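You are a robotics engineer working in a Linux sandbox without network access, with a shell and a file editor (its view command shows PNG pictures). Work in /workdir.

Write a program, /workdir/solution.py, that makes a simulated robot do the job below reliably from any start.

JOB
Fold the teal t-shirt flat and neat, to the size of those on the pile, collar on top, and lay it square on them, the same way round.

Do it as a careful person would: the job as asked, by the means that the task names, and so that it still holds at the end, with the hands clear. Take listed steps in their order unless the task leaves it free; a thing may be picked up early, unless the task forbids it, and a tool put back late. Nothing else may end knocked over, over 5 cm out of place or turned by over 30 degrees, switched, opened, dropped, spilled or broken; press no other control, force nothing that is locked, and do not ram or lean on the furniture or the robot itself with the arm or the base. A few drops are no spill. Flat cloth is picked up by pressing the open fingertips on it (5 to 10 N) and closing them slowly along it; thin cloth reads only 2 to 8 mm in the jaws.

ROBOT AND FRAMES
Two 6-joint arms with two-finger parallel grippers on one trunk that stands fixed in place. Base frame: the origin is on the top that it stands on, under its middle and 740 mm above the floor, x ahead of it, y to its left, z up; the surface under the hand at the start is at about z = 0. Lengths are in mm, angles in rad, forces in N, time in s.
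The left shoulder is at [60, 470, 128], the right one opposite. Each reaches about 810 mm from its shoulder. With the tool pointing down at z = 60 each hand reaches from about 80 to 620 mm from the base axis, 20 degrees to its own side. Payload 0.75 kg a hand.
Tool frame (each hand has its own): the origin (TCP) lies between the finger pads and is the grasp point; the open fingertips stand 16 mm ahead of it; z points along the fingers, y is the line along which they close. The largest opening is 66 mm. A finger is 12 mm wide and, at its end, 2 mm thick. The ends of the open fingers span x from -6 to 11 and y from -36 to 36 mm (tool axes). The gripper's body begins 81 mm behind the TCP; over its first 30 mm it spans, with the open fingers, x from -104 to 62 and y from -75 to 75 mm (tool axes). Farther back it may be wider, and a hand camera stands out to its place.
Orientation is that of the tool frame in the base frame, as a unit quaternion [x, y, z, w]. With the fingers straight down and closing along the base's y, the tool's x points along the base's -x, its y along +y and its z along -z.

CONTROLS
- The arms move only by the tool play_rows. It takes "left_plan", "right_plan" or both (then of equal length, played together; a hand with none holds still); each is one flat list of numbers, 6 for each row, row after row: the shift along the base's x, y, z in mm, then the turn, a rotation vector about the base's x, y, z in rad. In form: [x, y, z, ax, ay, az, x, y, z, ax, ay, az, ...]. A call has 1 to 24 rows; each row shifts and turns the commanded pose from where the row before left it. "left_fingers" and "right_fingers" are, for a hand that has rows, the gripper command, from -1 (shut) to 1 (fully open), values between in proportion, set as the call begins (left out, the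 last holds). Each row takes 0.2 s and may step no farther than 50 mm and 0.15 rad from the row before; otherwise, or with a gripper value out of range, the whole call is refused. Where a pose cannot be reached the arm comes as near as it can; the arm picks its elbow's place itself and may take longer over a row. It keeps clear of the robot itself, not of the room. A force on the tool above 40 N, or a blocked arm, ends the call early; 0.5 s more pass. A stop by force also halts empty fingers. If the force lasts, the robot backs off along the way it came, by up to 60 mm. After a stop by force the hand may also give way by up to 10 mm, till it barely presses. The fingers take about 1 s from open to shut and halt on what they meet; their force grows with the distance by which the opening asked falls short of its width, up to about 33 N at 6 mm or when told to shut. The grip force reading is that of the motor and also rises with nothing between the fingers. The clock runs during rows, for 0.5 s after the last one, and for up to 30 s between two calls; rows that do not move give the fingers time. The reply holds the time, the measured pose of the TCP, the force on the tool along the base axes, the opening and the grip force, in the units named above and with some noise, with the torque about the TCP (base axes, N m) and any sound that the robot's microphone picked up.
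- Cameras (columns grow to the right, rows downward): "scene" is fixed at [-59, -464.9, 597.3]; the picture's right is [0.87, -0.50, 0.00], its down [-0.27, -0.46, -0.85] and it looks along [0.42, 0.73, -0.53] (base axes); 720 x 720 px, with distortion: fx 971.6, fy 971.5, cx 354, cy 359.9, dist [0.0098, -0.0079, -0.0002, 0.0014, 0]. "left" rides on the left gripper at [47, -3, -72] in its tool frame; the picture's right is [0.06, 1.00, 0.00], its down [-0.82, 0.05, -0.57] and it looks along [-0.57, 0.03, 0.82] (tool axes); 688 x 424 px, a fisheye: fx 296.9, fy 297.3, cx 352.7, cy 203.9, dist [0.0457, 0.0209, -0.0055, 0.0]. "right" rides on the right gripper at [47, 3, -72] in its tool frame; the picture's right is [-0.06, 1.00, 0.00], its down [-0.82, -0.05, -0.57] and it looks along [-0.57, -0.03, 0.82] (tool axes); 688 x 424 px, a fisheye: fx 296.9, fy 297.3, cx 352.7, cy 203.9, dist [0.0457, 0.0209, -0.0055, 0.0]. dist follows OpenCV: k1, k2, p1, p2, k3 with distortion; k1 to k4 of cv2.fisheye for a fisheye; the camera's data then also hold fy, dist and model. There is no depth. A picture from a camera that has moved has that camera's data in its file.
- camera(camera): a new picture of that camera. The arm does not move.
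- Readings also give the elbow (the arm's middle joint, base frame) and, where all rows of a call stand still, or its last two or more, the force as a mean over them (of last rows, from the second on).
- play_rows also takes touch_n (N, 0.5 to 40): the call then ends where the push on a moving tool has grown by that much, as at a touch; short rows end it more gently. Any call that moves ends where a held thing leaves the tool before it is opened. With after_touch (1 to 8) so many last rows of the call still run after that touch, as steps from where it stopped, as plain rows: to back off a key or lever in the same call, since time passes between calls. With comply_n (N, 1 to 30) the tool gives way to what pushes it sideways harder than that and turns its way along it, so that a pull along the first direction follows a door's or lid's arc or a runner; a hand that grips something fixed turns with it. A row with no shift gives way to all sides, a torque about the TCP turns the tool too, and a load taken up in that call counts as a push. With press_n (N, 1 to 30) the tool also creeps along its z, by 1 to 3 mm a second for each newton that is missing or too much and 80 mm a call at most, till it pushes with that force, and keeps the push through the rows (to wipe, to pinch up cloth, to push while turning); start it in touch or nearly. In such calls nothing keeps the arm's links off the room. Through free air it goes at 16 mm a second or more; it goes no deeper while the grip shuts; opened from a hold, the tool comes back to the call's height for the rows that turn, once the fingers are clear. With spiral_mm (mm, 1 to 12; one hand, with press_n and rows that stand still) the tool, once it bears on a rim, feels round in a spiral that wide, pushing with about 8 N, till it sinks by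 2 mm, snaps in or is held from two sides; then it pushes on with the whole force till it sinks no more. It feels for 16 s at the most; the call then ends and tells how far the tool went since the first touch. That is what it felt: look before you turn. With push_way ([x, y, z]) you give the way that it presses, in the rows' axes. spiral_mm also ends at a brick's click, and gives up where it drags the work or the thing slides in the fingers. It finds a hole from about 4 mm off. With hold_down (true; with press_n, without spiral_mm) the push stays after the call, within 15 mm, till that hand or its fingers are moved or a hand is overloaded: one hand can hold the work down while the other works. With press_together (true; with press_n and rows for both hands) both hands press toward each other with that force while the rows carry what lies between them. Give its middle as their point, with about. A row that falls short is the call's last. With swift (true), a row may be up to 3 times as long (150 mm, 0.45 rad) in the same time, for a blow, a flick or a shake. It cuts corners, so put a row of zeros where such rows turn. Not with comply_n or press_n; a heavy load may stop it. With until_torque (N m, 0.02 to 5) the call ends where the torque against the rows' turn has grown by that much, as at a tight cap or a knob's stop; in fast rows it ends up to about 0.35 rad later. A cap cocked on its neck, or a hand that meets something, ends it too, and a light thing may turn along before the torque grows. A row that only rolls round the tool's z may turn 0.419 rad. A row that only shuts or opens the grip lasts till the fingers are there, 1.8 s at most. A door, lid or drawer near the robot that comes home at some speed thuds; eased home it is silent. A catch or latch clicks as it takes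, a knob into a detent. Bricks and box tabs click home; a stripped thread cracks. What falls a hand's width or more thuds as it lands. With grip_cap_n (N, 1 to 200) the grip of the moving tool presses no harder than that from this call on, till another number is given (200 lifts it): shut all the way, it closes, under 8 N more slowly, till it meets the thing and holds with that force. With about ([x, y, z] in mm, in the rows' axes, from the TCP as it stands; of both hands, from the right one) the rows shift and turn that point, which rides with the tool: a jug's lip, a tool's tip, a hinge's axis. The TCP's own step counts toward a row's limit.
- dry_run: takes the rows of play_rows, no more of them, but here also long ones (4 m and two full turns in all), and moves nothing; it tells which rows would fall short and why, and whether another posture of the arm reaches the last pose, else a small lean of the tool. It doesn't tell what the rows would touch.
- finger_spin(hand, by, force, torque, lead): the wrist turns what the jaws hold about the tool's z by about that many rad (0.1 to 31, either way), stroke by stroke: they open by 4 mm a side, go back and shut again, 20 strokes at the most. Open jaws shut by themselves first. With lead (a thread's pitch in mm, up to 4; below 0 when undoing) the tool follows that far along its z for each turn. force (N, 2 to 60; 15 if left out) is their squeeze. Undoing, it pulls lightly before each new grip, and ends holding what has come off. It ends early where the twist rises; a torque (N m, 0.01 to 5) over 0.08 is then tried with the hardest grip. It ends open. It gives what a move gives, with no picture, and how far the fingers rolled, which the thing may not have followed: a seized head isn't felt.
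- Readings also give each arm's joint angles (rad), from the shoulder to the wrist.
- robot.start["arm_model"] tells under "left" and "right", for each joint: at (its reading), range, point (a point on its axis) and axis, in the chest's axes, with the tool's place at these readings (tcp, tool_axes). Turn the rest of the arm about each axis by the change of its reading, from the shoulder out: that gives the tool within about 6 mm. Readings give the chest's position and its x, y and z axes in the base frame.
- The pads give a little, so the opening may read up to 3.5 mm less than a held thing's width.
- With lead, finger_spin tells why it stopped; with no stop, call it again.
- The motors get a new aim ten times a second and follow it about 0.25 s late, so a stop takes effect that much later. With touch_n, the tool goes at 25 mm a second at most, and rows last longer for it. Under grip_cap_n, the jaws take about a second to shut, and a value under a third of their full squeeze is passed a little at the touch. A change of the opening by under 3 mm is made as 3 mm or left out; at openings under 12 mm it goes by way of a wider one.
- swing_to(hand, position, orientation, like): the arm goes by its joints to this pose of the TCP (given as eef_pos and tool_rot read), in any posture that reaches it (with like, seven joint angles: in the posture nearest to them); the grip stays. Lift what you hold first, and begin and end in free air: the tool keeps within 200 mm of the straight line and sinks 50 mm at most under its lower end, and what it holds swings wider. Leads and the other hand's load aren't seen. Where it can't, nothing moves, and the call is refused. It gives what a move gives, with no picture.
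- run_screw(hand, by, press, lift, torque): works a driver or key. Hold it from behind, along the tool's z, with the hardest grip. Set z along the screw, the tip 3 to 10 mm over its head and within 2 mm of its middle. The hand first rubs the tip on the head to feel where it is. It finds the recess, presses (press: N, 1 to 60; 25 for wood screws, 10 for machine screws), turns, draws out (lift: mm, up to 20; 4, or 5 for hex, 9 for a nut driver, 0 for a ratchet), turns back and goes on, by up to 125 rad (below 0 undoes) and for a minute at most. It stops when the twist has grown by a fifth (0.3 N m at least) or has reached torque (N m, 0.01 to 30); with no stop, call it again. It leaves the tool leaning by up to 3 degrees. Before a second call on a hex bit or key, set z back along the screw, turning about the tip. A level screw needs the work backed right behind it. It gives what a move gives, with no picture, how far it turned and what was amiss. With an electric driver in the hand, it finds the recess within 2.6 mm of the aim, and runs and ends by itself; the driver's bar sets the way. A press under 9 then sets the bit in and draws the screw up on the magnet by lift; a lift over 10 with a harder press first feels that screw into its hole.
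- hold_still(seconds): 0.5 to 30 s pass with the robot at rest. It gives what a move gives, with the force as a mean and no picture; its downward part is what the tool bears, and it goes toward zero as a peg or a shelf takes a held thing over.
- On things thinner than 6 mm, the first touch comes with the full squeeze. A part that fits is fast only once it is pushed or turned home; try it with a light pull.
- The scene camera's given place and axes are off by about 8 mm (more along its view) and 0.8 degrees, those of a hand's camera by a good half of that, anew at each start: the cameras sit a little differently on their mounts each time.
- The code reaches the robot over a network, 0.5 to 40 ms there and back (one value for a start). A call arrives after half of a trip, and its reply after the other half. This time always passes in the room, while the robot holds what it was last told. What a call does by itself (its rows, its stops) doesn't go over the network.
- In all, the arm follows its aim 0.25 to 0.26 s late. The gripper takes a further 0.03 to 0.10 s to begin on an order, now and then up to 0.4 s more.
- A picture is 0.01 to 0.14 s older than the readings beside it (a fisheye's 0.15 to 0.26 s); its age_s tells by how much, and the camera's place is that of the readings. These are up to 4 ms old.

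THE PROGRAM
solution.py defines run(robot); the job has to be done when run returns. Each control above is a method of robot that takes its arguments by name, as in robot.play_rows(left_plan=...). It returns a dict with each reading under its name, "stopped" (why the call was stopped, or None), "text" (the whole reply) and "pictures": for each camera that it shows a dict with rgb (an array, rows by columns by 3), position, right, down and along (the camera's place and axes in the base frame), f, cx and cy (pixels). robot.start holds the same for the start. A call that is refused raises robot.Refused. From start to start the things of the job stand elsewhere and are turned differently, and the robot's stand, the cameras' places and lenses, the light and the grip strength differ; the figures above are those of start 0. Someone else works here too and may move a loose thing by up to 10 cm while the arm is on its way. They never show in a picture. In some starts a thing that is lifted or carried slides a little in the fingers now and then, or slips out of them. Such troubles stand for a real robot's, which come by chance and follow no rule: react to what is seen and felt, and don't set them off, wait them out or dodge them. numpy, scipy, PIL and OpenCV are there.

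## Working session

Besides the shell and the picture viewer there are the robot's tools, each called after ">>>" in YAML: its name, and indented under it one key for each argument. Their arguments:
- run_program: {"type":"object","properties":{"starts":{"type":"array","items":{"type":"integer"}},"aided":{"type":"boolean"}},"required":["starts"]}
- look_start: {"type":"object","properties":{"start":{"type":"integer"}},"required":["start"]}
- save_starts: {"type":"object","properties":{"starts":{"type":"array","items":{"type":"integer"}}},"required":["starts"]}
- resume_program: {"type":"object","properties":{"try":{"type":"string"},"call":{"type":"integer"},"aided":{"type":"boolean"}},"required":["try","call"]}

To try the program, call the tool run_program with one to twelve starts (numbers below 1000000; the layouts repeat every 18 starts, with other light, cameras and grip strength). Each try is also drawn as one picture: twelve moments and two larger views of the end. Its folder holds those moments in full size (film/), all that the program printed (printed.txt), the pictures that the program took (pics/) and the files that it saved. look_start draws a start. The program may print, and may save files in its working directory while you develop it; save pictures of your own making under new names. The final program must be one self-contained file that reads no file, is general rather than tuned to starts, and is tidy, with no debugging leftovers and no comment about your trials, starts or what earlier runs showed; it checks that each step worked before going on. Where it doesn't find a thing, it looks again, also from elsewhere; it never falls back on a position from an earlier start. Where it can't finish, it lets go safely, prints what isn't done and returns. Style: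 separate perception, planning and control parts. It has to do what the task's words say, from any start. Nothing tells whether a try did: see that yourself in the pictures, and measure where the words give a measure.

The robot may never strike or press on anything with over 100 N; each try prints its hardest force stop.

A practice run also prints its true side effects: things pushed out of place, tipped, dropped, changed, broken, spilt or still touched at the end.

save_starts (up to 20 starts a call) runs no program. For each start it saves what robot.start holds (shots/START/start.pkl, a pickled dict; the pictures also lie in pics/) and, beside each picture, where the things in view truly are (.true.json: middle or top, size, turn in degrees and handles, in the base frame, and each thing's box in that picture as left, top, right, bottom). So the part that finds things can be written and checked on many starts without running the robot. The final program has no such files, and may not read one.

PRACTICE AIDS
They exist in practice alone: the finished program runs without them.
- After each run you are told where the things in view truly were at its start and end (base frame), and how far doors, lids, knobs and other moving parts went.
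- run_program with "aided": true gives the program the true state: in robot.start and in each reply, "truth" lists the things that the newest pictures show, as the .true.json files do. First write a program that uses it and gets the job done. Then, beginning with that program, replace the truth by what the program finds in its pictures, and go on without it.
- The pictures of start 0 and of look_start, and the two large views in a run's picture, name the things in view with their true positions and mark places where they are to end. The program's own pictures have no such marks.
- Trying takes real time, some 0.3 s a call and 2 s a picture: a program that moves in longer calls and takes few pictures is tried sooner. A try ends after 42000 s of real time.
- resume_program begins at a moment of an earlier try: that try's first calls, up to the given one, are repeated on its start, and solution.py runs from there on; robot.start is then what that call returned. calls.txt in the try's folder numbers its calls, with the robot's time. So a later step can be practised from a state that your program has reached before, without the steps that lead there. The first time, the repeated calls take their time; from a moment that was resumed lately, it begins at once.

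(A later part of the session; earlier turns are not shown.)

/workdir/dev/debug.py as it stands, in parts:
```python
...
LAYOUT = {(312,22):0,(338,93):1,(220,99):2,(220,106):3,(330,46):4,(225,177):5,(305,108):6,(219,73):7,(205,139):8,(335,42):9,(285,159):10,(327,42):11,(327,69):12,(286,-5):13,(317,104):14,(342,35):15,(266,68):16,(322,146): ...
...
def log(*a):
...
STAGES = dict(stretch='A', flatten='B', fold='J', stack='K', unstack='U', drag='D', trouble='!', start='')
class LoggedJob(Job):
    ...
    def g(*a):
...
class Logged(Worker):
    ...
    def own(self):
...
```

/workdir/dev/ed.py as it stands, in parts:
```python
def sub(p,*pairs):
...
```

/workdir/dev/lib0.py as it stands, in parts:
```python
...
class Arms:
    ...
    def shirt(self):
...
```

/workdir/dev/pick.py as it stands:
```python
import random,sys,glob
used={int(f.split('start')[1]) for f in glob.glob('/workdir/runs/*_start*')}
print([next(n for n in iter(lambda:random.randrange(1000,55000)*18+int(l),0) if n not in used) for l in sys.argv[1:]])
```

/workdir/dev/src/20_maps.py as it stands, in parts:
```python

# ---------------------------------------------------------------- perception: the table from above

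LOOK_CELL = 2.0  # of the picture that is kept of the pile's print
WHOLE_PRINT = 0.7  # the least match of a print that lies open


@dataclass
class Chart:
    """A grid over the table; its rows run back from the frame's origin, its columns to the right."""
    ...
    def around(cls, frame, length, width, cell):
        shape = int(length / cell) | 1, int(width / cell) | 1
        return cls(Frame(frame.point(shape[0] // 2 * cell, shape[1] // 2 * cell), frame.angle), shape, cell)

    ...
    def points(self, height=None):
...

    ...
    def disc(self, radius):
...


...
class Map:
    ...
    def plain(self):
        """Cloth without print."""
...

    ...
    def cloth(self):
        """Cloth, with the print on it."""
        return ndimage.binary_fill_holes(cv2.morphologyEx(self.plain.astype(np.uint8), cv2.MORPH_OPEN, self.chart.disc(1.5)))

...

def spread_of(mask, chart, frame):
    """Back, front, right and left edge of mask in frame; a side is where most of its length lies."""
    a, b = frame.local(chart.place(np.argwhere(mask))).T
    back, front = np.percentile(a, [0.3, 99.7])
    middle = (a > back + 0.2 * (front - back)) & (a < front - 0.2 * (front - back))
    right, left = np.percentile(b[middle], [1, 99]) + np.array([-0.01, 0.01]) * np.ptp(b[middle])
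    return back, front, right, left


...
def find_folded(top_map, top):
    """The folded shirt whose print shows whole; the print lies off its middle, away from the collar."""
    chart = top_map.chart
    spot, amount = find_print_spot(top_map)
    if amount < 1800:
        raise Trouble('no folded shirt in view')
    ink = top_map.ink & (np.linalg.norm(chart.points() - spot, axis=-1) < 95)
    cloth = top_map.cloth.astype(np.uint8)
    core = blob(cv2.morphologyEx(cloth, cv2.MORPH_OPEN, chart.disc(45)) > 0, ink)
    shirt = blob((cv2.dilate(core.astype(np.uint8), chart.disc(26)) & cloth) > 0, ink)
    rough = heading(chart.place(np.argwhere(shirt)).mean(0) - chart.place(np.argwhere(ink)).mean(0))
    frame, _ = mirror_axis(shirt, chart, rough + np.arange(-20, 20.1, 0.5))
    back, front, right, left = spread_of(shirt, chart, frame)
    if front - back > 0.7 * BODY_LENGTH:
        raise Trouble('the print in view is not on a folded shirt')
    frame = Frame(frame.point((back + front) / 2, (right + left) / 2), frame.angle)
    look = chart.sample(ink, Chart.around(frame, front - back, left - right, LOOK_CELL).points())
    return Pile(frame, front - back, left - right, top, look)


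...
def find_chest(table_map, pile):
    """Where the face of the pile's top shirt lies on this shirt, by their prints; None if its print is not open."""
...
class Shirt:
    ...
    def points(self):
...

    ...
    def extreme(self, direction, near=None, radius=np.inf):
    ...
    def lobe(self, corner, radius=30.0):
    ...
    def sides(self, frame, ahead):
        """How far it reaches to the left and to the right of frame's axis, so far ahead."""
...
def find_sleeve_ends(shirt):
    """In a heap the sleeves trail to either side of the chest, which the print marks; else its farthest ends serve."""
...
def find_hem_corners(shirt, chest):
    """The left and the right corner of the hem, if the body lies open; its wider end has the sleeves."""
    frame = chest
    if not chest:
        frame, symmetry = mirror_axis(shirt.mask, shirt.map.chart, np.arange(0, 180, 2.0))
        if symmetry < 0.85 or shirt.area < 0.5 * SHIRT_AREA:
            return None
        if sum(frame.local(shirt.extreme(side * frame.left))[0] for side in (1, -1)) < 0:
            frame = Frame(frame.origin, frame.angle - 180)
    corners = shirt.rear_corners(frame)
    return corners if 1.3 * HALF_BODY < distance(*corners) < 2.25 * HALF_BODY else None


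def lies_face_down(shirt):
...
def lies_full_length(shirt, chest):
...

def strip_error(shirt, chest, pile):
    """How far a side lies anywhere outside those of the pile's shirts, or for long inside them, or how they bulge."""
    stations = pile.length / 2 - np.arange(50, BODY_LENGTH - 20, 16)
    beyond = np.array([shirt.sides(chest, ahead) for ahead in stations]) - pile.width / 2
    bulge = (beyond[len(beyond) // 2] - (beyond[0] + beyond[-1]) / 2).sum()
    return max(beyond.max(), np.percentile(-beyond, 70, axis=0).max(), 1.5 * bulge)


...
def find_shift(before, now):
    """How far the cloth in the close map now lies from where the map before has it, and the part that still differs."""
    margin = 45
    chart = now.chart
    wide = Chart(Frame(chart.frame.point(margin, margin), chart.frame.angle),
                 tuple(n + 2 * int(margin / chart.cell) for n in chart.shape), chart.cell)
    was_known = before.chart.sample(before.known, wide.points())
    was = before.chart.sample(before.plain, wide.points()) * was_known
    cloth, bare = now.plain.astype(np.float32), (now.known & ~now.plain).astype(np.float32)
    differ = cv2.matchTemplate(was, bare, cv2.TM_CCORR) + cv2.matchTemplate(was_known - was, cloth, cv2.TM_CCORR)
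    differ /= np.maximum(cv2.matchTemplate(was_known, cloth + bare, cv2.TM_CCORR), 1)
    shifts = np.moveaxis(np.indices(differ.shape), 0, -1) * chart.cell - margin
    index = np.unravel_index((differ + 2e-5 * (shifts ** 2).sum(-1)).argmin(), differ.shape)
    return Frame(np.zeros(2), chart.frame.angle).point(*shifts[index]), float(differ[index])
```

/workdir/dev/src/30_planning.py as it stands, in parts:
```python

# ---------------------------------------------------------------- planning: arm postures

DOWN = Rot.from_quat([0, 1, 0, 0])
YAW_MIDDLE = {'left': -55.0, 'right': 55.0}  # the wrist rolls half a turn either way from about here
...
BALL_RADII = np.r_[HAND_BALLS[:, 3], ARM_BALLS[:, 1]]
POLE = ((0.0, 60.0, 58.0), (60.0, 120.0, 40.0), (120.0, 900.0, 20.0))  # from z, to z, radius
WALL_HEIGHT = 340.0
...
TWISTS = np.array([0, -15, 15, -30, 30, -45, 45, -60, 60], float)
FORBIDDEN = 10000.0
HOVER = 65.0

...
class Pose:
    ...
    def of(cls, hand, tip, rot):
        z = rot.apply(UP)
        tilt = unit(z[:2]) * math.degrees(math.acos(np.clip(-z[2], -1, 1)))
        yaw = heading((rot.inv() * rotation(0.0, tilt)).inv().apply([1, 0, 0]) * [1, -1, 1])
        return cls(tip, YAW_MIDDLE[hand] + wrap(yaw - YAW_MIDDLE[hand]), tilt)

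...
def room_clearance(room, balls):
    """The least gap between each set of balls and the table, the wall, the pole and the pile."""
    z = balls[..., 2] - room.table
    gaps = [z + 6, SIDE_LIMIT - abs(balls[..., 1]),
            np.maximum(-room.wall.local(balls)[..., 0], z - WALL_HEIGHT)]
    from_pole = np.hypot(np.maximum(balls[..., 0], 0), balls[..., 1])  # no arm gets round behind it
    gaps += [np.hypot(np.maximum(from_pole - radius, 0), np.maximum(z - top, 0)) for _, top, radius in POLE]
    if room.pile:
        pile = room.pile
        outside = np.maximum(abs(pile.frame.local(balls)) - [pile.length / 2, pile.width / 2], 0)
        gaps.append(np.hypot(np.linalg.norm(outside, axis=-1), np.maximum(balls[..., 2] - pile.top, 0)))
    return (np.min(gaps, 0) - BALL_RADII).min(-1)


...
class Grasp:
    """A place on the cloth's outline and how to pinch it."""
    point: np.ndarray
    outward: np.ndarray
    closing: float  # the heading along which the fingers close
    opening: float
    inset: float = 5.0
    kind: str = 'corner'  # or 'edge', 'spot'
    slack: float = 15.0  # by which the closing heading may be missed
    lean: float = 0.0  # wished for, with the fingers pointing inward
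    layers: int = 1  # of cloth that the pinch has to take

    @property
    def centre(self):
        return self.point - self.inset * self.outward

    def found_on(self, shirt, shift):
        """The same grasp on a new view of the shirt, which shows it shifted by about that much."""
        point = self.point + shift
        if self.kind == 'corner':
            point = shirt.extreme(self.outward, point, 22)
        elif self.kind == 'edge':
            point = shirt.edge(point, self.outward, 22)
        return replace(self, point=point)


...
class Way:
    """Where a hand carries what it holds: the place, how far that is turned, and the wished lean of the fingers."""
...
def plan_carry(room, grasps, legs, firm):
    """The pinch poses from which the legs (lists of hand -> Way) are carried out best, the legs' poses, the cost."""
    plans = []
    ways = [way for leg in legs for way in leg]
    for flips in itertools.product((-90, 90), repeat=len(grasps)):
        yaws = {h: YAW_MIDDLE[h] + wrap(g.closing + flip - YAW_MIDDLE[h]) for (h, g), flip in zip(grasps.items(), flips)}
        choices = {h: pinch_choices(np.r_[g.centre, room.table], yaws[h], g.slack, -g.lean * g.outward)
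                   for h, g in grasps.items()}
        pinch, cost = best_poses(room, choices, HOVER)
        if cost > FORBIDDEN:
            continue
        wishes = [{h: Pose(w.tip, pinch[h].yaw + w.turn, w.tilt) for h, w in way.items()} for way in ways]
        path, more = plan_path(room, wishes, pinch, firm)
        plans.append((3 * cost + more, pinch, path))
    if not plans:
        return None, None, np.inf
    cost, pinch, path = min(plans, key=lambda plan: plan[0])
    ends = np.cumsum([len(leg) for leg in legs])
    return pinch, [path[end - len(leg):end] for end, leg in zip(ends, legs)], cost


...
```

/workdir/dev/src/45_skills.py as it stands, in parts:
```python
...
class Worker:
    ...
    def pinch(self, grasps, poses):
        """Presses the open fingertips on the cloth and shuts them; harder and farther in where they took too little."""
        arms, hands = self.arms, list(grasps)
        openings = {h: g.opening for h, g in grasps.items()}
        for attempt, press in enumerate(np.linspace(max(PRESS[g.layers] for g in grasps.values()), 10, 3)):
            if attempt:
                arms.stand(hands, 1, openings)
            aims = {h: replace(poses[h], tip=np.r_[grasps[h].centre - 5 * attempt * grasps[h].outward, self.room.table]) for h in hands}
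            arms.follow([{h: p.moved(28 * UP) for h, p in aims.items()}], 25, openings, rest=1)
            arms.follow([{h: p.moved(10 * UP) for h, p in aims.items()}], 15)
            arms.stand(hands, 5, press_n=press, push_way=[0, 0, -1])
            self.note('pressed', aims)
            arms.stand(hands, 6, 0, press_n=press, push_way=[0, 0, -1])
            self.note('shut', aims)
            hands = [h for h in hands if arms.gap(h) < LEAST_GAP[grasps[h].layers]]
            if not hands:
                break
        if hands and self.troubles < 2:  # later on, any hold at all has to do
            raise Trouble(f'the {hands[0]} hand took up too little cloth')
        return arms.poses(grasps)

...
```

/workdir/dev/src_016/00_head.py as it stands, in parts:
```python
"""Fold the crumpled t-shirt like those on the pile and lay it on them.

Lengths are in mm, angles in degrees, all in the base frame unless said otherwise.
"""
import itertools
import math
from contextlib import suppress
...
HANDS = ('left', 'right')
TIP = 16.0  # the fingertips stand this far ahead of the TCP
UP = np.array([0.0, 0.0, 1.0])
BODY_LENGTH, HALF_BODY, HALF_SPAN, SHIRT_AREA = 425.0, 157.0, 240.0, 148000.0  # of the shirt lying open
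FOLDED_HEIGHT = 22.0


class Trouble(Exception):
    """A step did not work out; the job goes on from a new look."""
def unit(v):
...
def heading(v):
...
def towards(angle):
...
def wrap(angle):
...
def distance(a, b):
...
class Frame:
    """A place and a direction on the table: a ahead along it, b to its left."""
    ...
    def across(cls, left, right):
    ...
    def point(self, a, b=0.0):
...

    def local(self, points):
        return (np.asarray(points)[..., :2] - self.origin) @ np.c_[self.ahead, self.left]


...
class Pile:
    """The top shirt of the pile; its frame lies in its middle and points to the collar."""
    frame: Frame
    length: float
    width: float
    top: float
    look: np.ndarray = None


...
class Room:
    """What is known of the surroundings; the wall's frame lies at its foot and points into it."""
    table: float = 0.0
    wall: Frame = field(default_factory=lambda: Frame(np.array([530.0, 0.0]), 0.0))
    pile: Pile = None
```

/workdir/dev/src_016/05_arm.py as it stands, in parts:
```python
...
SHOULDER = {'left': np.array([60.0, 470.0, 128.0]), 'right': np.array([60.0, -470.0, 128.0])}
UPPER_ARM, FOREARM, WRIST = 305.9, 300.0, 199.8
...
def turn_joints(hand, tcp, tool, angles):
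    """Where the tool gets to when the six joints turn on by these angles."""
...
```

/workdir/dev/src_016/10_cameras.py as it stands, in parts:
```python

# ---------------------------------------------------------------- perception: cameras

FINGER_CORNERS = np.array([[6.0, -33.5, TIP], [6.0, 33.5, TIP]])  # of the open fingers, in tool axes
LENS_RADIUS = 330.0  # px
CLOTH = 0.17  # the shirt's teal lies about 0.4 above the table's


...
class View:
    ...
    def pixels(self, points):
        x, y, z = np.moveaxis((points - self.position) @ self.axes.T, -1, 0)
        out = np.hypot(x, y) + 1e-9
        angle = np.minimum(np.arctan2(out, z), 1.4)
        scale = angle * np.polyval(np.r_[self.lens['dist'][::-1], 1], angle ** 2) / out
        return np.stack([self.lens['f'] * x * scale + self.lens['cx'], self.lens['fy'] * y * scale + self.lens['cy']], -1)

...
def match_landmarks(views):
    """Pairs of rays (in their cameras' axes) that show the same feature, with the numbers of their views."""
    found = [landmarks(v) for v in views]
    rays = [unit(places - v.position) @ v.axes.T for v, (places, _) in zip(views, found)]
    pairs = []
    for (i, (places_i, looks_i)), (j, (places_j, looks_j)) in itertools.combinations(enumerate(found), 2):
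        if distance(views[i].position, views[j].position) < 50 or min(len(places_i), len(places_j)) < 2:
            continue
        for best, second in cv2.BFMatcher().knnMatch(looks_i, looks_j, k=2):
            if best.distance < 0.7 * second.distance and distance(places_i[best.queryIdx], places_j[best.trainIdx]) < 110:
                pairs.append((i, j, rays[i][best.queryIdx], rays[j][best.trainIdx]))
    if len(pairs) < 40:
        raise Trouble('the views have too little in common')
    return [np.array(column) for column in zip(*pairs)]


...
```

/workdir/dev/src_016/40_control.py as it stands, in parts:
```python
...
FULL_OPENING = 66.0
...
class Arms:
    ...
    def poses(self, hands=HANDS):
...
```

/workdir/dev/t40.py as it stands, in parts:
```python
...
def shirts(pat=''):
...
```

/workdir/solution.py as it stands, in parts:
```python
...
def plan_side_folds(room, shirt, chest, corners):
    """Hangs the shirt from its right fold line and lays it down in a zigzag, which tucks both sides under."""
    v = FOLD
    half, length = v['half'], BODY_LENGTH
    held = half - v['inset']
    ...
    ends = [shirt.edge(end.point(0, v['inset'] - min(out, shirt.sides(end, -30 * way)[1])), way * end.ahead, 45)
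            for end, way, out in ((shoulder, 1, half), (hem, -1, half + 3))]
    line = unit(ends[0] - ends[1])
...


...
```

```bash
cd /workdir/dev; cp -r src src_017; cat > src/35_handlings.py <<'E'


# ---------------------------------------------------------------- planning: how the shirt is handled

SIDES = {'left': 1, 'right': -1}
TABLE_MIDDLE = np.array([320.0, 90.0])  # of the part that both hands reach
PLACES = np.array(list(itertools.product(np.arange(420.0, 561, 10), np.arange(-40.0, 261, 10))))
STRIP_TOLERANCE = 18.0
HALF_STRIP = 80.0  # a little under half the pile's width: the side folds widen while they hang
ZIGZAG = 27.0  # by which the hands go beyond the left fold before they turn back
HANDS_APART = 82.0  # on the strip: so far in, the pinches keep the side folds shut
PLEAT = 26.0  # of each half of the strip, taken up into the fingers


@dataclass
class Handling:
    """Pinches, the legs (ways, mm a row) along which they are carried, and where the fingers slip off to."""
    name: str
    grasps: dict
    legs: list
    away: dict = field(default_factory=dict)
    firm: float = 0.0


@dataclass
class Plan:
    """A handling with the poses for its pinches and its legs."""
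    handling: Handling
    pinch: dict
    paths: list
    cost: float


def choose_plan(room, handlings):
    """For the first handling that the arms can do, else the one they come nearest to; None if no pinch is in reach."""
    plans = []
    for handling in handlings:
        legs = [ways for ways, _ in handling.legs]
        plans.append(Plan(handling, *plan_carry(room, handling.grasps, legs, handling.firm)))
        if plans[-1].cost < FORBIDDEN:
            break
    return min((plan for plan in plans if plan.pinch), key=lambda plan: plan.cost, default=None)


@dataclass
class Hold:
    """The line between the two pinches: the left hand is on its frame's left."""
    frame: Frame
    half: float
    floor: float
    leans: dict

    @classmethod
    def of(cls, grasps, room, stretch=0.0):
        left, right = (grasps[h].centre for h in HANDS)
        leans = {h: g.lean for h, g in grasps.items()}
        return cls(Frame.across(left, right), distance(left, right) / 2 + stretch, room.table, leans)

    def over(self, frame, ahead, height, lean=0.0):
        """The hands' ways with the line across frame, so far ahead of it and so high."""
        turn = wrap(frame.angle - self.frame.angle)
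        return {h: Way(np.r_[frame.point(ahead, side * self.half), self.floor + height], turn,
                       lean * frame.ahead - side * self.leans[h] * frame.left) for h, side in SIDES.items()}

    def along(self, frame, *stations):
        return [self.over(frame, *station) for station in stations]


def table_clearance(room, points):
    """How far places on the table lie from the wall, the pole's foot, the arms' plates and the pile."""
    pile = room.pile
    from_pile = abs(pile.frame.local(points)) - [pile.length / 2 + 10, pile.width / 2 + 10]
    from_plates = np.maximum(points[..., 0] - 170, 370 - abs(points[..., 1]))
    return np.min([-room.wall.local(points)[..., 0], np.linalg.norm(points, axis=-1) - POLE[0][1], from_plates,
                   from_pile.max(-1), 450 - points[..., 1]], 0)


def excess(value, scale):
    return (np.maximum(value, 0) / scale) ** 2


def choose_place(room, outline, visits, angles, wrists=()):
    """The frame in which cloth of this half outline lies clear and the visits (hand, a, b, height) are easiest.

    wrists are places (hand, a, b) over which a wrist must get for the next pinch.
    """
    outline = np.concatenate([np.linspace(p, q, 6) for p, q in zip(outline, outline[1:])])
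    cloth = np.concatenate([outline * [1, part] for part in np.linspace(-1, 1, 7)])
    options = []
    for angle in angles:
        turn = Frame(np.zeros(2), angle)
        cost = excess(30 - table_clearance(room, PLACES[:, None] + turn.point(*cloth.T)).min(1), 6)
        for hand, a, b, height in visits:
            tip = PLACES + turn.point(a, b)
            out = np.linalg.norm(tip - SHOULDER[hand][:2], axis=1)
            stretch = np.hypot(out, height + WRIST + TIP - SHOULDER[hand][2])
            cost += excess(stretch - 560, 80) + excess(stretch - 785, 6)
            cost += excess(200 - out, 25) + excess(135 - np.linalg.norm(tip, axis=1), 20)
            cost += excess(room.wall.local(tip)[:, 0] + 70, 25) * (height < WALL_HEIGHT)
        for hand, a, b in wrists:
            cost += excess(np.linalg.norm(PLACES + turn.point(a, b) - SHOULDER[hand][:2], axis=1) - 555, 8)
        options.append((cost.min(), Frame(PLACES[cost.argmin()], angle)))
    return min(options, key=lambda option: option[0])[1]


def both_hands(a, half, height):
    return [(hand, a, side * half, height) for hand, side in SIDES.items()]


def plan_sleeve_stretch(room, shirt):
    """Lifts the heap by its sleeve ends, draws them apart, and lays it down with the hem towards the robot."""
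    middle = shirt.points.mean(0)
    ends = sorted(find_sleeve_ends(shirt), key=lambda end: -end[1])
    grasps = {h: Grasp('spot', end, unit(end - middle), closing=100, opening=43, slack=30)
              for h, end in zip(HANDS, ends)}
    wide = replace(Hold.of(grasps, room), frame=Frame(middle, 0.0), half=HALF_SPAN - 15)
    outline = [(25, 0), (25, HALF_SPAN), (-60, HALF_SPAN), (-70, HALF_BODY + 20), (-300, HALF_BODY + 20), (-300, 0)]
    place = choose_place(room, outline, both_hands(0, wide.half, 35) + both_hands(-270, wide.half, 370), [0])
    lift = [{h: Way(np.r_[g.centre, room.table + 190]) for h, g in grasps.items()},
            replace(wide, half=170).over(place, -200, 370), wide.over(place, -270, 370)]
    lay = wide.along(place, (-280, 300), (-220, 220), (-130, 130), (-40, 70), (0, 35))
    yield Handling('stretch', grasps, [(lift, 35), (lay, 30)])


def plan_flattening(room, shirt, corners):
    """Hangs the shirt from a left and a right corner and lays it out flat, ending with them near the robot."""
    edge, length = Frame.across(*corners), BODY_LENGTH
    inward = np.sign(edge.local(shirt.points.mean(0))[0])
    outward = [unit(side * edge.left - inward * edge.ahead) for side in SIDES.values()]
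    grasps = {h: Grasp('corner', corner, out, closing=heading(out), opening=33, inset=5)
              for h, corner, out in zip(HANDS, corners, outward)}
    hold = Hold.of(grasps, room)
    outline = [(0, 0), (-95, HALF_SPAN - 15), (-195, 200), (-170, HALF_BODY), (-length, HALF_BODY), (-length, 0)]
    place = choose_place(room, outline, both_hands(20, hold.half, length) + both_hands(-length, hold.half, 10),
                         np.arange(-25, 1, 2.5), [('left', -170, -75), ('right', 130 - length, -75)])
    lift = hold.along(hold.frame, (70 * inward, 150), (150 * inward, 320))
    lift += hold.along(place, (-70, length + 35), (20, length + 15))
    lay = hold.along(place, (20, length + 3), (-35, length - 30), (-220, 215), (-335, 110, 15), (20 - length, 35, 30))
    legs = [(lift, 35), (lay, 28), (hold.along(place, (5 - length, 10, 30)), 15)]
    away = {h: 12 * unit(side * place.left - place.ahead) for h, side in SIDES.items()}
    for slack in (10, 45):
        yield Handling('flatten', {h: replace(g, slack=slack) for h, g in grasps.items()}, legs, away)


def fold_line_grasps(shirt, chest, corners, pile):
    """Grasps at the shoulder and at the hem, just inside the right fold line."""
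    shoulder = Frame(chest.point(pile.length / 2 - 20), chest.angle)
    hem = Frame(chest.point(pile.length / 2 - BODY_LENGTH), chest.angle)
    if corners and distance(*corners) > 1.65 * HALF_BODY:
        hem = Frame.across(*corners)
    top, bottom = (shirt.edge(end.point(0, 6 - min(out, shirt.sides(end, -30 * way)[1])), way * end.ahead, 45)
                   for end, way, out in ((shoulder, 1, HALF_STRIP), (hem, -1, HALF_STRIP + 3)))
    line = unit(top - bottom)
    return {'left': Grasp('edge', top, line, closing=heading(line) + 90, opening=42, inset=17),
            'right': Grasp('edge', bottom, -line, closing=heading(line) + 90, opening=54, inset=24, layers=2)}


def plan_side_folds(room, shirt, chest, corners):
    """Hangs the shirt from its right fold line and lays it down in a zigzag, which tucks both sides under."""
    half, length = HALF_STRIP, BODY_LENGTH
    grasps = fold_line_grasps(shirt, chest, corners, room.pile)
    hold = Hold.of(grasps, room, stretch=7)
    visits = [(hand, a, b, height) for hand, a in zip(HANDS, (-30, 10 - length))
              for b, height in ((-110, 360), (50, 170), (0, 100), (-half, 10))]
    strip = choose_place(room, [(0, 0), (0, half + 13), (-length, half + 13), (-length, 0)],
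                         visits + both_hands(-length / 2, half, 0), np.arange(-10, 6, 2.5))
    fold = Frame(strip.point(-10 - length / 2, half), strip.angle - 90)  # on the left fold, pointing to the right one
    width, hang = 2 * half + TURN, half + HALF_SPAN - 1
    sleeve = ZIGZAG + hang - width + 3
    lift = hold.along(hold.frame, (-40, 130), (-90, 260))
    lift += hold.along(fold, (half + ZIGZAG + 10, hang + 36), (sleeve + 8, hang + 36))
    touch_down = hold.along(fold, (sleeve, hang))
    lay_left_side = hold.along(fold, (ZIGZAG + 72, width + 71), (ZIGZAG - 8, width))
    lay_middle = hold.along(fold, (52, width - 35), (half, width + 4 - half, -15), (2 * half - 26, 40, -30))
    set_down = hold.along(fold, (2 * half - 4, 16, -30))
    legs = [(lift, 35), (touch_down, 18), (lay_left_side, 25), (lay_middle, 22), (set_down, 15)]
    yield Handling('fold', grasps, legs, {h: 10 * fold.ahead for h in HANDS})


def plan_stacking(room, shirt, chest):
    """Lifts the strip at its middle, so that the halves hang back to back, and lays it on the pile, collar first."""
    pile = room.pile
    front = pile.length / 2
    edges = [shirt.edge(chest.point(-front - 4, side * pile.width / 2), side * chest.left, 45)
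             for side in SIDES.values()]
    inset = (distance(*edges) - HANDS_APART) / 2
    grasps = {h: Grasp('edge', edge, side * chest.left, closing=chest.angle, opening=FULL_OPENING, inset=inset,
                       slack=0, lean=lean, layers=4) for (h, side), edge, lean in zip(SIDES.items(), edges, (44, 4))}
    hold = Hold.of(grasps, room, stretch=3)
    lift = hold.along(hold.frame, (35, 90), (85, 175), (100, 260))
    hold = replace(hold, floor=pile.top)
    hang, rear = pile.length + 4 - PLEAT, -front - 7
    middle = Frame(pile.frame.point(0, 2), pile.frame.angle)
    for start in front + np.array([25, 10, -5]):
        reach = distance(pile.frame.point(start, hold.half), SHOULDER['left'][:2])
        skew = np.interp(reach, (600, 720), (-5, 13))  # the cloth hangs farther right as the left arm stretches
        landing = Frame(pile.frame.point(start, skew), pile.frame.angle)
        legs = [(lift, 22), (hold.along(landing, (8, hang + 42)), 25), (hold.along(landing, (0, hang + 15)), 12),
                (hold.along(landing, (-45, hang - 25)), 18), (hold.along(middle, (0, front), (rear + 58, 48)), 20),
                (hold.along(pile.frame, (rear + PLEAT, 20)), 12)]
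        yield Handling('stack', grasps, legs, {h: -10 * pile.frame.ahead for h in HANDS}, firm=1.0)


def plan_drag(room, shirt):
    """Draws a shirt that lies out of reach towards the middle, with one hand."""
    way = TABLE_MIDDLE - shirt.points.mean(0)
    spot = shirt.lobe(shirt.extreme(unit(way)))
    grasp = Grasp('spot', spot, unit(way), closing=90, opening=40, slack=45)
    for hand in sorted(HANDS, key=lambda h: distance(spot, SHOULDER[h][:2])):
        ways = [{hand: Way(np.r_[spot + part * way, room.table + 30])} for part in (0.6, 1.2)]
        yield Handling('drag', {hand: grasp}, [(ways, 25)])


def next_steps(room, shirt, history):
    """What would bring the shirt on from how it lies, the best first; history names the steps so far."""
    chest = find_chest(shirt.map, room.pile)
    corners = find_hem_corners(shirt, chest)
    if chest and abs(chest.angle) < 35 and lies_full_length(shirt, chest):
        tolerance = STRIP_TOLERANCE + 5 * history.count('fold')
        if history[-1] == 'fold' and strip_error(shirt, chest, room.pile) < tolerance:
            yield plan_stacking(room, shirt, chest)
        if history[-1] == 'flatten' or not corners:
            yield plan_side_folds(room, shirt, chest, corners)
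    if corners:
        hem = Frame.across(*corners)
        if -30 < hem.angle < 110 and lies_face_down(shirt):  # hung from its right side, it is turned like a page
            yield plan_flattening(room, shirt, [shirt.extreme(towards(hem.angle - 35)), corners[1]])
        yield plan_flattening(room, shirt, corners if abs(hem.angle) < 110 else corners[::-1])
    yield plan_sleeve_stretch(room, shirt)
    yield plan_drag(room, shirt)


def plan_next(room, shirt, history):
    for handlings in next_steps(room, shirt, history):
        with suppress(Trouble):
            plan = choose_plan(room, handlings)
            if plan:
                return plan
    raise Trouble('the shirt is out of reach')
E
grep -h strip_error ../runs/01[5-7]_*/log.txt | awk '{printf "%s ",$2}'; echo; cat ed.py; sed -n 1,200p fake2.py
```

```text
123.0 22.0 158.0 15.0 120.0 14.0 117.0 16.0 147.0 14.0 143.0 11.0 125.0 13.0 135.0 9.0 160.0 16.0 118.0 10.0 144.0 15.0 119.0 12.0 122.0 11.0 146.0 13.0 158.0 10.0 154.0 12.0 116.0 14.0 126.0 20.0 109.0 27.0 26.0 145.0 16.0 112.0 21.0 147.0 17.0 121.0 14.0 139.0 11.0 14.0 12.0 11.0 10.0 19.0 19.0 10.0 12.0 14.0 16.0 9.0 17.0 
def sub(p,*pairs):
    p='/workdir/dev/'+p; s=open(p).read()
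    for a,b in pairs:
        assert a in s,(p,a)
        s=s.replace(a,b)
    open(p,'w').write(s)
def between(p,a,b,new):
    p='/workdir/dev/'+p; s=open(p).read(); i=s.index(a); j=s.index(b,i) if b else len(s)
    open(p,'w').write(s[:i]+new+s[j:])
# rendered kinematic stand-in: python3 fake2.py START [stages]; shirt drawings follow the releases
import pickle, json, numpy as np, sys, os, importlib.util, cv2, math, shutil, time
from scipy.spatial.transform import Rotation as Rot
exec(open('/workdir/dev/lib0.py').read())
TEAL=(62,145,138)
def assets():
    f='/workdir/tmp/assets.pkl'
    if os.path.exists(f): return pickle.load(open(f,'rb'))
    def rect(s,name,z,c,ang):
        files,v,*_=pickle.load(open(f'/workdir/runs/006_start{s}/ba.pkl','rb')); k=[j for j,f in enumerate(files) if f.endswith(name+'.pkl')][0]
        pic=pickle.load(open(f'/workdir/runs/006_start{s}/c_{name}.pkl','rb'))['pic']; R=Rot.from_rotvec(v[k,:3],degrees=True)
        pic=dict(pic,position=pic['position']+v[k,3:],**{a:R.apply(pic[a]) for a in ('right','down','along')})
        A,B=np.meshgrid(np.arange(-200,200.),np.arange(-200,200.),indexing='ij'); t=math.radians(ang)
        P=np.stack([c[0]+A*math.cos(t)-B*math.sin(t),c[1]+A*math.sin(t)+B*math.cos(t),A*0+z],-1); uv=project(pic,P).astype(np.float32)
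        im=cv2.remap(pic['rgb'],uv[...,0],uv[...,1],1); g=im.astype(float); m=((g[...,1]-g[...,0])/(g[...,1]+g[...,0]+15)>.2)
        from scipy import ndimage
        m=ndimage.binary_fill_holes(ndimage.binary_closing(m,iterations=2)); l,_=ndimage.label(m); return im,l==l[200,200]
    pile=rect(5,'right_11',49,(214,-157),37.5); m=np.zeros((400,400),np.uint8)
    cv2.fillPoly(m,[np.array([(200+b,200+a) for a,b in [(-107,-85),(-107,85),(85,90),(107,52),(97,0),(107,-52),(85,-90)]])],1)
    im=pile[0].copy(); im[~pile[1]]=np.median(im[pile[1]],0)
    a=dict(pile=(im,m>0),heap=rect(5,'left_00',10,(225,177),48)); pickle.dump(a,open(f,'wb')); return a
AS=assets()
def drawing(poly,chest=None):
    im=np.zeros((800,800,3),np.uint8); im[:]=np.median(AS['pile'][0][AS['pile'][1]],0); m=np.zeros((800,800),np.uint8)
    if chest is not None: o=int(chest)+200; im[o+100:o+300,300:500]=AS['pile'][0][100:300,100:300]
    cv2.fillPoly(m,[np.array([(400+b,400+a) for a,b in poly],np.int32)],1); return im,m>0
def sym(half): return half+[(a,-b) for a,b in half[::-1]]
FLAT=sym([(200,0),(210,52),(175,125),(95,240),(15,200),(45,155),(-210,155)])
STRIP=sym([(200,0),(210,52),(190,90),(-210,90)])
SHAPES=dict(A=drawing(sym([(150,225),(100,225),(95,155),(-150,155)])),flat=drawing(FLAT,103),back=drawing(FLAT),strip=drawing(STRIP,103),backstrip=drawing(STRIP),
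    side=drawing([(200,0),(210,52),(175,125),(95,240),(15,200),(45,155),(-210,155),(-210,-90),(190,-90),(210,-52)]),
    side2=drawing([(a,-b) for a,b in [(200,0),(210,52),(175,125),(95,240),(15,200),(45,155),(-210,155),(-210,-90),(190,-90),(210,-52)]]),
    packet=AS['pile'],backpacket=drawing(sym([(97,0),(107,52),(85,90),(-107,90)])),heap=AS['heap'])
class Fake:
    class Refused(Exception): pass
    def __init__(s, n, script):
        s.start=pickle.load(open(f'/workdir/shots/{n}/start.pkl','rb')); th={}
        for c in ['scene','left','right']:
            for t in json.load(open(f'/workdir/shots/{n}/pics/000_{c}.true.json'))['things']: th[(t['name'],tuple(t['centre']))]=t
        s.start['truth']=s.truth=list(th.values()); s.st=dict(s.start); s.script=list(script); s.log=[]
        t=[t for t in s.truth if 'own_corners' in t][0]; c=np.array(t['own_corners']); d=c[3]-c[2]
        s.shirt=('heap',t['centre'][:2],math.degrees(math.atan2(d[1],d[0]))-90,4)
        p=max([t for t in s.truth if 'folded' in t['name']],key=lambda t:t['top_z']); c=np.array(p['corners'])[:,:2]; c=c[np.argsort(c[:,0])]; d=c[2]+c[3]-c[0]-c[1]
        s.pile=('pile',p['centre'][:2],math.degrees(math.atan2(d[1],d[0])),56)
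        s.cam={}; s.shut=False; rng=np.random.default_rng(0)
        s.table=np.clip(np.array([190,180,160])+cv2.GaussianBlur(rng.normal(0,40,(900,900)),(0,0),3)[...,None],0,255).astype(np.uint8); s.table[(WALL+400)//2:]=(100,112,130)
        for h in HANDS:
            p=s.start['pictures'][h]; R=Rot.from_quat(s.st[h+'_tool_rot']); r,c=np.indices((424,688)); x=(c-p['cx'])/p['f']; y=(r-p['cy'])/p['fy']; rr=np.hypot(x,y)+1e-9
            T=np.linspace(0,1.5,500); th=np.interp(rr,T*np.polyval(np.r_[p['dist'][::-1],1],T**2),T)
            ray=np.stack([np.sin(th)*x/rr,np.sin(th)*y/rr,np.cos(th)],-1); ax=R.inv().apply(np.array([p[k] for k in ('right','down','along')]))
            m=(np.hypot(c-352,r-204)>345).astype(np.uint8)
            for o in (-1,1):
                uv=project(p,np.array(s.st[h+'_eef_pos'])+R.apply([6,33.5*o,16])); cv2.fillPoly(m,[(np.array([[0,0],[-4,28],[55,300],[400,300],[400,60],[145,56]])*[o,1]+uv).astype(np.int32)],1)
            s.cam[h]=(R.inv().apply(p['position']-np.array(s.st[h+'_eef_pos'])),ax,ray@ax,m>0,p)
    def tips(s): return {h:np.array(s.st[h+'_eef_pos'])+Rot.from_quat(s.st[h+'_tool_rot']).apply([0,0,16]) for h in HANDS}
    def play_rows(s, **k):
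        s.st=dict(s.st); n=0; hs=[h for h in HANDS if h+'_plan' in k]
        for h in HANDS:
            if h in hs:
                r=np.reshape(k[h+'_plan'],(-1,6)); n=len(r); assert 0<n<=24
                assert np.linalg.norm(r[:,:3],axis=1).max()<=50 and np.linalg.norm(r[:,3:],axis=1).max()<=.15, (np.linalg.norm(r[:,:3],axis=1).max(), np.linalg.norm(r[:,3:],axis=1).max())
                R=Rot.from_quat(s.st[h+'_tool_rot']); p=np.array(s.st[h+'_eef_pos'])
                for v in r:
                    R=Rot.from_rotvec(v[3:])*R; p=p+v[:3]; q=ik(h,p,R)
                    if h=='right' and -470+305.9*math.sin(q[1])*math.sin(q[0])<-500: s.st['elbow reach']=f'{p.round()} {-470+305.9*math.sin(q[1])*math.sin(q[0]):.0f}'
                    if q[6]>603 or q[4]>2.2 or abs(q[5])>3.05: s.st[h+' hand out of reach']=f'{p.round()} {q.round(2)}'
                if 'press_n' in k: p[2]=1-R.apply([0,0,16])[2]
                s.st[h+'_eef_pos']=list(p); s.st[h+'_tool_rot']=list(R.as_quat())
                if h+'_fingers' in k: assert abs(k[h+'_fingers'])<=1; s.st[h+'_finger_gap']=max(6,33*(k[h+'_fingers']+1))
            else: assert h+'_fingers' not in k
        shut=any(s.st[h+'_finger_gap']<7 for h in HANDS)
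        if s.shut and not shut and s.script: s.shirt=s.script.pop(0)(s,s.tips())
        s.shut=shut; s.st['t']=round(s.st['t']+.2*n+.5,1); out=s.st; s.st={k:v for k,v in s.st.items() if 'reach' not in k}
        return out
    def hold_still(s,seconds): return s.st
    def camera(s, camera):
        if camera=='scene': return dict(pictures=s.start['pictures'],truth=s.truth)
        off,ax,ray,mask,p=s.cam[camera]; R=Rot.from_quat(s.st[camera+'_tool_rot']); pos=np.array(s.st[camera+'_eef_pos'])+R.apply(off); d=ray@R.as_matrix().T
        hit=lambda z:(pos[:2]+d[...,:2]*((z-pos[2])/np.minimum(d[...,2:],-1e-3))).clip(-5e3,5e3).astype(np.float32)
        P=hit(0); im=cv2.remap(s.table,(P[...,1]+900)/2,(P[...,0]+400)/2,1,borderMode=cv2.BORDER_REPLICATE)
        for name,c,ang,z in sorted((s.shirt,s.pile),key=lambda t:t[3]):
            tex,m=AS['pile'] if name=='pile' else SHAPES[name]; t=math.radians(ang); P=hit(z)-np.float32(c); o=len(tex)//2
            a=np.float32(P[...,0]*math.cos(t)+P[...,1]*math.sin(t)+o); b=np.float32(-P[...,0]*math.sin(t)+P[...,1]*math.cos(t)+o)
            w=cv2.remap(m.astype(np.float32),b,a,1)[...,None]; im=(im*(1-w)+w*cv2.remap(tex,b,a,1)).astype(np.uint8)
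        im[mask]=45; A=R.apply(ax)
        return dict(pictures={camera:dict(p,rgb=im,position=pos,right=A[0],down=A[1],along=A[2])},truth=s.truth)
WALL=int(os.environ.get('WALL',580))
mid=lambda t:(t['left'][:2]+t['right'][:2])/2
SCRIPT=[lambda s,t:('A',mid(t)-[110,0],0,4),lambda s,t:('flat',mid(t)+205*dirn(t),ang(t),4),
  lambda s,t:('strip',mid(t)-88*dirn(t)+10*np.array([-dirn(t)[1],dirn(t)[0]]),ang(t)+90,4),lambda s,t:('packet',mid(t)+94*dirn(t),ang(t),75)]
ang=lambda t:math.degrees(math.atan2(*(t['left']-t['right'])[1::-1]))-90
dirn=lambda t:np.array([math.cos(math.radians(ang(t))),math.sin(math.radians(ang(t)))])
if __name__=='__main__':
    if os.path.exists('/workdir/dev/script.py'): exec(open('/workdir/dev/script.py').read())
    for n in sys.argv[1:]:
        d=f'/workdir/tmp/fake{n}'; shutil.rmtree(d,ignore_errors=True); os.makedirs(d); os.chdir(d)
        spec=importlib.util.spec_from_file_location('sol','/workdir/solution.py'); m=importlib.util.module_from_spec(spec); sys.modules['sol']=m; spec.loader.exec_module(m)
        f=Fake(n,SCRIPT); t=time.time(); m.run(f); print(n,'t',f.st['t'],'cpu',round(time.time()-t))
```

```bash
cd /workdir/dev; python3 - <<'E'
from ed import *
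sub('src/00_head.py',('''"""Fold the crumpled t-shirt like those on the pile and lay it on them.

Lengths''','''"""Fold the crumpled t-shirt like those on the pile and lay it on them.

The robot looks how the shirt lies, does the step that this calls for, and looks again. The steps are:
stretch it by its sleeves, lay it flat by its hem, fold both sides under, and fold it in half onto the pile.

Lengths'''),
("BODY_LENGTH, HALF_BODY, HALF_SPAN, SHIRT_AREA = 425.0, 157.0, 240.0, 148000.0  # of the shirt lying open\nFOLDED_HEIGHT = 22.0\n",
 "BODY_LENGTH, HALF_BODY, HALF_SPAN, SHIRT_AREA = 425.0, 157.0, 240.0, 148000.0  # of the shirt lying open\nFOLDED_HEIGHT = 22.0\nCAUTIOUS_REACH = 530.0  # no hand goes farther ahead till it is seen how much room there is\n"),
("Frame(np.array([530.0, 0.0]), 0.0)","Frame(np.array([CAUTIOUS_REACH, 0.0]), 0.0)"),
("    pile: Pile = None\n\n","    pile: Pile = None\n"),
("    look: np.ndarray = None","    look: np.ndarray = None  # where it has ink"))
sub('src/10_cameras.py',("\n# ---------------------------------------------------------------- perception: cameras","\n\n# ---------------------------------------------------------------- perception: cameras"),
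("        return np.stack([self.lens['f'] * x * scale + self.lens['cx'], self.lens['fy'] * y * scale + self.lens['cy']], -1)",
 "        return np.stack([lens['f'] * x * scale + lens['cx'], lens['fy'] * y * scale + lens['cy']], -1)"),
("        x, y, z = np.moveaxis((points","        lens = self.lens\n        x, y, z = np.moveaxis((points"),
("np.r_[self.lens['dist']","np.r_[lens['dist']"),
("""            if best.distance < 0.7 * second.distance and distance(places_i[best.queryIdx], places_j[best.trainIdx]) < 110:
                pairs.append((i, j, rays[i][best.queryIdx], rays[j][best.trainIdx]))""",
"""            a, b = best.queryIdx, best.trainIdx
            if best.distance < 0.7 * second.distance and distance(places_i[a], places_j[b]) < 110:
                pairs.append((i, j, rays[i][a], rays[j][b]))"""),
("CLOTH = 0.17  # the shirt's teal lies about 0.4 above the table's\n",""))
sub('src/20_maps.py',("\n# ---------------------------------------------------------------- perception: the table from above\n\n","\n\n# ---------------------------------------------------------------- perception: the table from above\n\nCLOTH = 0.17  # what is that much more teal than the table is cloth\n"),
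("        return ndimage.binary_fill_holes(cv2.morphologyEx(self.plain.astype(np.uint8), cv2.MORPH_OPEN, self.chart.disc(1.5)))",
 "        plain = cv2.morphologyEx(self.plain.astype(np.uint8), cv2.MORPH_OPEN, self.chart.disc(1.5))\n        return ndimage.binary_fill_holes(plain)"),
('''def strip_error(shirt, chest, pile):
    """How far a side lies anywhere outside those of the pile's shirts, or for long inside them, or how they bulge."""''',
'''def strip_error(shirt, chest, pile):
    """How far a side lies anywhere outside its place, or for long inside it, or how far the sides bulge."""'''),
("for ahead in stations]) - pile.width / 2\n","for ahead in stations]) - (pile.width / 2 - 4)\n"),
("def spread_of(","# ---------------------------------------------------------------- perception: the pile and the shirt\n\ndef spread_of("),
("float(differ[index])\n\n","float(differ[index])\n"))
sub('src/30_planning.py',("\n# ---------------------------------------------------------------- planning: arm postures","\n\n# ---------------------------------------------------------------- planning: arm postures"),
("POLE = ((0.0, 60.0, 58.0), (60.0, 120.0, 40.0), (120.0, 900.0, 20.0))  # from z, to z, radius","POLE = ((60.0, 58.0), (120.0, 40.0), (900.0, 20.0))  # on the base's axis: up to which height, radius"),
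("for _, top, radius in POLE","for top, radius in POLE"),
("FORBIDDEN = 10000.0\nHOVER = 65.0","FORBIDDEN = 10000.0  # the cost of a pose that is out of reach or too near to something\nHOVER = 65.0  # from so far off, a pinch is aimed"),
('''    point: np.ndarray
    outward: np.ndarray
    closing: float  # the heading along which the fingers close
    opening: float
    inset: float = 5.0
    kind: str = 'corner'  # or 'edge', 'spot'
''','''    kind: str  # 'corner', 'edge' or 'spot'
    point: np.ndarray
    outward: np.ndarray
    closing: float  # the heading along which the fingers close
    opening: float
    inset: float = 0.0
'''),
("        yaws = {h: YAW_MIDDLE[h] + wrap(g.closing + flip - YAW_MIDDLE[h]) for (h, g), flip in zip(grasps.items(), flips)}",
 "        yaws = {h: reachable_yaw(h, g.closing + flip) for (h, g), flip in zip(grasps.items(), flips)}"),
("        return cls(tip, YAW_MIDDLE[hand] + wrap(yaw - YAW_MIDDLE[hand]), tilt)","        return cls(tip, reachable_yaw(hand, yaw), tilt)"),
("@dataclass\nclass Pose:","def reachable_yaw(hand, yaw):\n    return YAW_MIDDLE[hand] + wrap(yaw - YAW_MIDDLE[hand])\n\n\n@dataclass\nclass Pose:"))
sub('src/45_skills.py',("""            aims = {h: replace(poses[h], tip=np.r_[grasps[h].centre - 5 * attempt * grasps[h].outward, self.room.table]) for h in hands}
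""","""            spots = {h: grasps[h].centre - 5 * attempt * grasps[h].outward for h in hands}
            aims = {h: replace(poses[h], tip=np.r_[spot, self.room.table]) for h, spot in spots.items()}
"""))
E
cat src/[0-4]*.py | awk 'length>120{print NR": "length": "$0}'; cat > /tmp/p.py <<'E'
TURN=-2
exec(open('/workdir/dev/t40.py').read())
R=np.array([(r.pile.length,r.pile.width,r.pile.top-r.table,r.wall.origin[0]) for f,s,c,t,r in shirts('J_survey') if f[:3] in('013','014','015','016','017')])
print(len(R),R.mean(0),R.std(0),R.min(0),R.max(0),(R[:,3]==530).sum())
E
python3 /tmp/p.py; python3 -m pyflakes --version; python3 -m pycodestyle --version
```

```text
1133: 121:         tcp, tool = turn_joints(hand, np.array([p.tip for p in poses]) - TIP * tool.apply(UP), tool, -self.offsets[hand])
94 [213.5 177.9  52.5 603.6] [ 0.9  0.7  1.4 13.4] [211.4 175.4  48.5 572.2] [215.7 179.4  57.  633.5] 0
python3.13: No module named pyflakes
python3.13: No module named pycodestyle
```

```bash
cd /workdir/dev; python3 - <<'E'
from ed import *
sub('src/35_handlings.py',("HALF_STRIP = 80.0  # a little under half the pile's width: the side folds widen while they hang","FLARE = 9.0  # the side folds widen while they hang, so they are made that far inside the pile's edges\nTURN = -2"),
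('''def fold_line_grasps(shirt, chest, corners, pile):
    """Grasps at the shoulder and at the hem, just inside the right fold line."""
    shoulder = Frame(chest.point(pile.length / 2 - 20), chest.angle)
    hem = Frame(chest.point(pile.length / 2 - BODY_LENGTH), chest.angle)
''','''def fold_line_grasps(shirt, collar, corners, half):
    """Grasps at the shoulder and at the hem, just inside the fold line that lies by half to the right."""
    shoulder, hem = collar.at(-20), collar.at(-BODY_LENGTH)
'''),
("(shoulder, 1, HALF_STRIP), (hem, -1, HALF_STRIP + 3)","(shoulder, 1, half), (hem, -1, half + 3)"),
("half, length = HALF_STRIP, BODY_LENGTH","half, length = room.pile.width / 2 - FLARE, BODY_LENGTH"),
("fold_line_grasps(shirt, chest, corners, room.pile)","fold_line_grasps(shirt, chest.at(room.pile.length / 2), corners, half)"),
("fold = Frame(strip.point(-10 - length / 2, half), strip.angle - 90)","fold = strip.at(-10 - length / 2, half, turn=-90)"),
("Frame(pile.frame.point(0, 2), pile.frame.angle)","pile.frame.at(0, 2)"),
("Frame(pile.frame.point(start, skew), pile.frame.angle)","pile.frame.at(start, skew)"))
sub('src/00_head.py',("    def local(self, points):","    def at(self, a, b=0.0, turn=0.0):\n        return Frame(self.point(a, b), self.angle + turn)\n\n    def local(self, points):"))
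sub('src/20_maps.py',("Frame(frame.point(shape[0] // 2 * cell, shape[1] // 2 * cell), frame.angle)","frame.at(shape[0] // 2 * cell, shape[1] // 2 * cell)"),
("Frame(frame.point((back + front) / 2, (right + left) / 2), frame.angle)","frame.at((back + front) / 2, (right + left) / 2)"),
("""Chart(Frame(chart.frame.point(margin, margin), chart.frame.angle),
                 tuple(""","""Chart(chart.frame.at(margin, margin), tuple("""),
("Frame(frame.origin, frame.angle - 180)","frame.at(0, turn=-180)"))
sub('src/40_control.py',("""        tcp, tool = turn_joints(hand, np.array([p.tip for p in poses]) - TIP * tool.apply(UP), tool, -self.offsets[hand])
""","""        tcp = np.array([p.tip for p in poses]) - TIP * tool.apply(UP)
        tcp, tool = turn_joints(hand, tcp, tool, -self.offsets[hand])
"""))
E
cat > e18.py <<'E'

MOST_STEPS = 11
ORDER = [0, 2, 4, 7, 8, 10, 11, 12, 13, 14, 16, 17]
def run(robot):
    global FLARE, TURN, HANDS_APART
    W = Logged(robot); W.scenes = 'K3'
    k = 0
    if W.own():
        n = LAYOUT[min(LAYOUT, key=lambda q: distance(q, W.own()['centre'][:2]))]
        k = ORDER.index(n) if n in ORDER else 0
    FLARE, TURN, HANDS_APART = ((9, -2, 82), (12, -1, 74))[k % 2]
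    log('variant', FLARE)
    job = LoggedJob(W)
    job.run()
    print(FLARE, ''.join(STAGES[d] for d in job.history))
E
cp ../tmp/fake9/log.txt /tmp/old9.txt; ./build.sh e18.py; python3 fake2.py 9; diff <(grep -E ' at |plan' /tmp/old9.txt | sed 's/w=[0-9]*//; s/e=\[[^]]*\]//g; s/g=[^|]*//g') <(grep -E ' at |plan' ../tmp/fake9/log.txt | sed 's/w=[0-9]*//; s/e=\[[^]]*\]//g; s/g=[^|]*//g'); python3 pick.py 0 2 4 7 8 10 11 12 13 14 16 17
```

```text
Done.
9 ABJK
9 t 193.1 cpu 41
10,25c10,25
< J plan t=104.2  fold cost 660 end [array([505.,  49.,  16.]), array([125.,  15.,  16.])]
< J at t=118.9  | l [472 -26  26]  yaw=-182 tilt=[30 -1] | r [106 -15  26]  yaw=-2 tilt=[-9  0] 
< J at t=122.4  | l [508  14 358]  yaw=-175 tilt=[ 40 -40] | r [129 -20 358]  yaw=5 tilt=[ 8 16] 
< J at t=123.7  | l [507  22 322]  yaw=-175 tilt=[ 40 -32] | r [128 -12 322]  yaw=5 tilt=[ 0 16] 
< J at t=126.4  | l [492 191 163]  yaw=-175 tilt=[0 0] | r [113 158 163]  yaw=5 tilt=[ 8 24] 
< J at t=129.1  | l [503  70  40]  yaw=-175 tilt=[21  6] | r [124  37  40]  yaw=5 tilt=[-3 30] 
< J at t=130.4  | l [505  48  16]  yaw=-175 tilt=[21  6] | r [126  15  16]  yaw=5 tilt=[-3 30] 
< K plan t=151.9  stack cost 685 end [array([  16., -162.,   75.]), array([ -14., -256.,   75.])]
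< K at t=162.9  | l [311 168  26]  yaw=-85 tilt=[  4 -42] | r [320  71  26]  yaw=-85 tilt=[-1  9] 
< K at t=166.2  | l [412 180 260]  yaw=-85 tilt=[  4 -44] | r [421  77 260]  yaw=-85 tilt=[40 28] 
< K at t=170.5  | l [ 234 -221  278]  yaw=-108 tilt=[ 18 -58] | r [ 202 -319  278]  yaw=-108 tilt=[-23  12] 
< K at t=171.8  | l [ 226 -219  251]  yaw=-108 tilt=[  2 -58] | r [ 194 -317  251]  yaw=-108 tilt=[-23  12] 
< K at t=173.3  | l [ 183 -205  211]  yaw=-108 tilt=[ -6 -50] | r [ 152 -303  211]  yaw=-108 tilt=[-39  12] 
< K at t=176.0  | l [  48 -170  103]  yaw=-108 tilt=[-14 -42] | r [  16 -268  103]  yaw=-108 tilt=[-47  -4] 
< K at t=177.5  | l [  17 -160   75]  yaw=-108 tilt=[-22 -42] | r [ -15 -258   75]  yaw=-108 tilt=[-47  -4] 
< K at t=178.4  | l [  17 -160   75]  yaw=-108 tilt=[-22 -42] | r [ -15 -258   75]  yaw=-108 tilt=[-47  -4] 
---
> J plan t=104.2  fold cost 638 end [array([506.,  52.,  16.]), array([124.,  19.,  16.])]
> J at t=118.9  | l [474 -23  26]  yaw=-182 tilt=[27 -1] | r [106 -11  26]  yaw=-2 tilt=[-9  0] 
> J at t=122.4  | l [509   7 354]  yaw=-175 tilt=[ 40 -40] | r [129 -26 355]  yaw=5 tilt=[ 0 16] 
> J at t=123.7  | l [508  15 318]  yaw=-175 tilt=[ 32 -40] | r [128 -18 319]  yaw=5 tilt=[8 8] 
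> J at t=126.6  | l [493 187 157]  yaw=-175 tilt=[0 0] | r [113 154 157]  yaw=5 tilt=[ 0 24] 
> J at t=129.3  | l [503  74  40]  yaw=-175 tilt=[13  6] | r [123  41  40]  yaw=5 tilt=[-3 30] 
> J at t=130.6  | l [505  52  16]  yaw=-175 tilt=[21  6] | r [125  19  16]  yaw=5 tilt=[-3 30] 
> K plan t=151.9  stack cost 681 end [array([  15., -167.,   75.]), array([ -12., -251.,   75.])]
> K at t=162.9  | l [303 165  26]  yaw=-85 tilt=[  4 -42] | r [312  81  26]  yaw=-85 tilt=[-1 12] 
> K at t=166.2  | l [405 177 260]  yaw=-85 tilt=[  4 -44] | r [413  87 260]  yaw=-85 tilt=[40 28] 
> K at t=170.5  | l [ 233 -223  286]  yaw=-108 tilt=[ -6 -66] | r [ 205 -309  286]  yaw=-108 tilt=[-15   4] 
> K at t=171.8  | l [ 226 -221  259]  yaw=-108 tilt=[  2 -58] | r [ 198 -307  259]  yaw=-108 tilt=[-23  12] 
> K at t=173.3  | l [ 183 -207  219]  yaw=-108 tilt=[ -6 -50] | r [ 155 -293  219]  yaw=-108 tilt=[-31   4] 
> K at t=176.0  | l [  46 -174  103]  yaw=-108 tilt=[-14 -42] | r [  18 -260  103]  yaw=-108 tilt=[-47  -4] 
> K at t=177.5  | l [  15 -166   75]  yaw=-108 tilt=[-22 -42] | r [ -13 -252   75]  yaw=-93 tilt=[-31  -4] 
> K at t=178.4  | l [  15 -166   75]  yaw=-108 tilt=[-22 -42] | r [ -13 -252   75]  yaw=-93 tilt=[-31  -4] 
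[882810, 413174, 253696, 769039, 981638, 611956, 194555, 92820, 634189, 448898, 496600, 317627]
```

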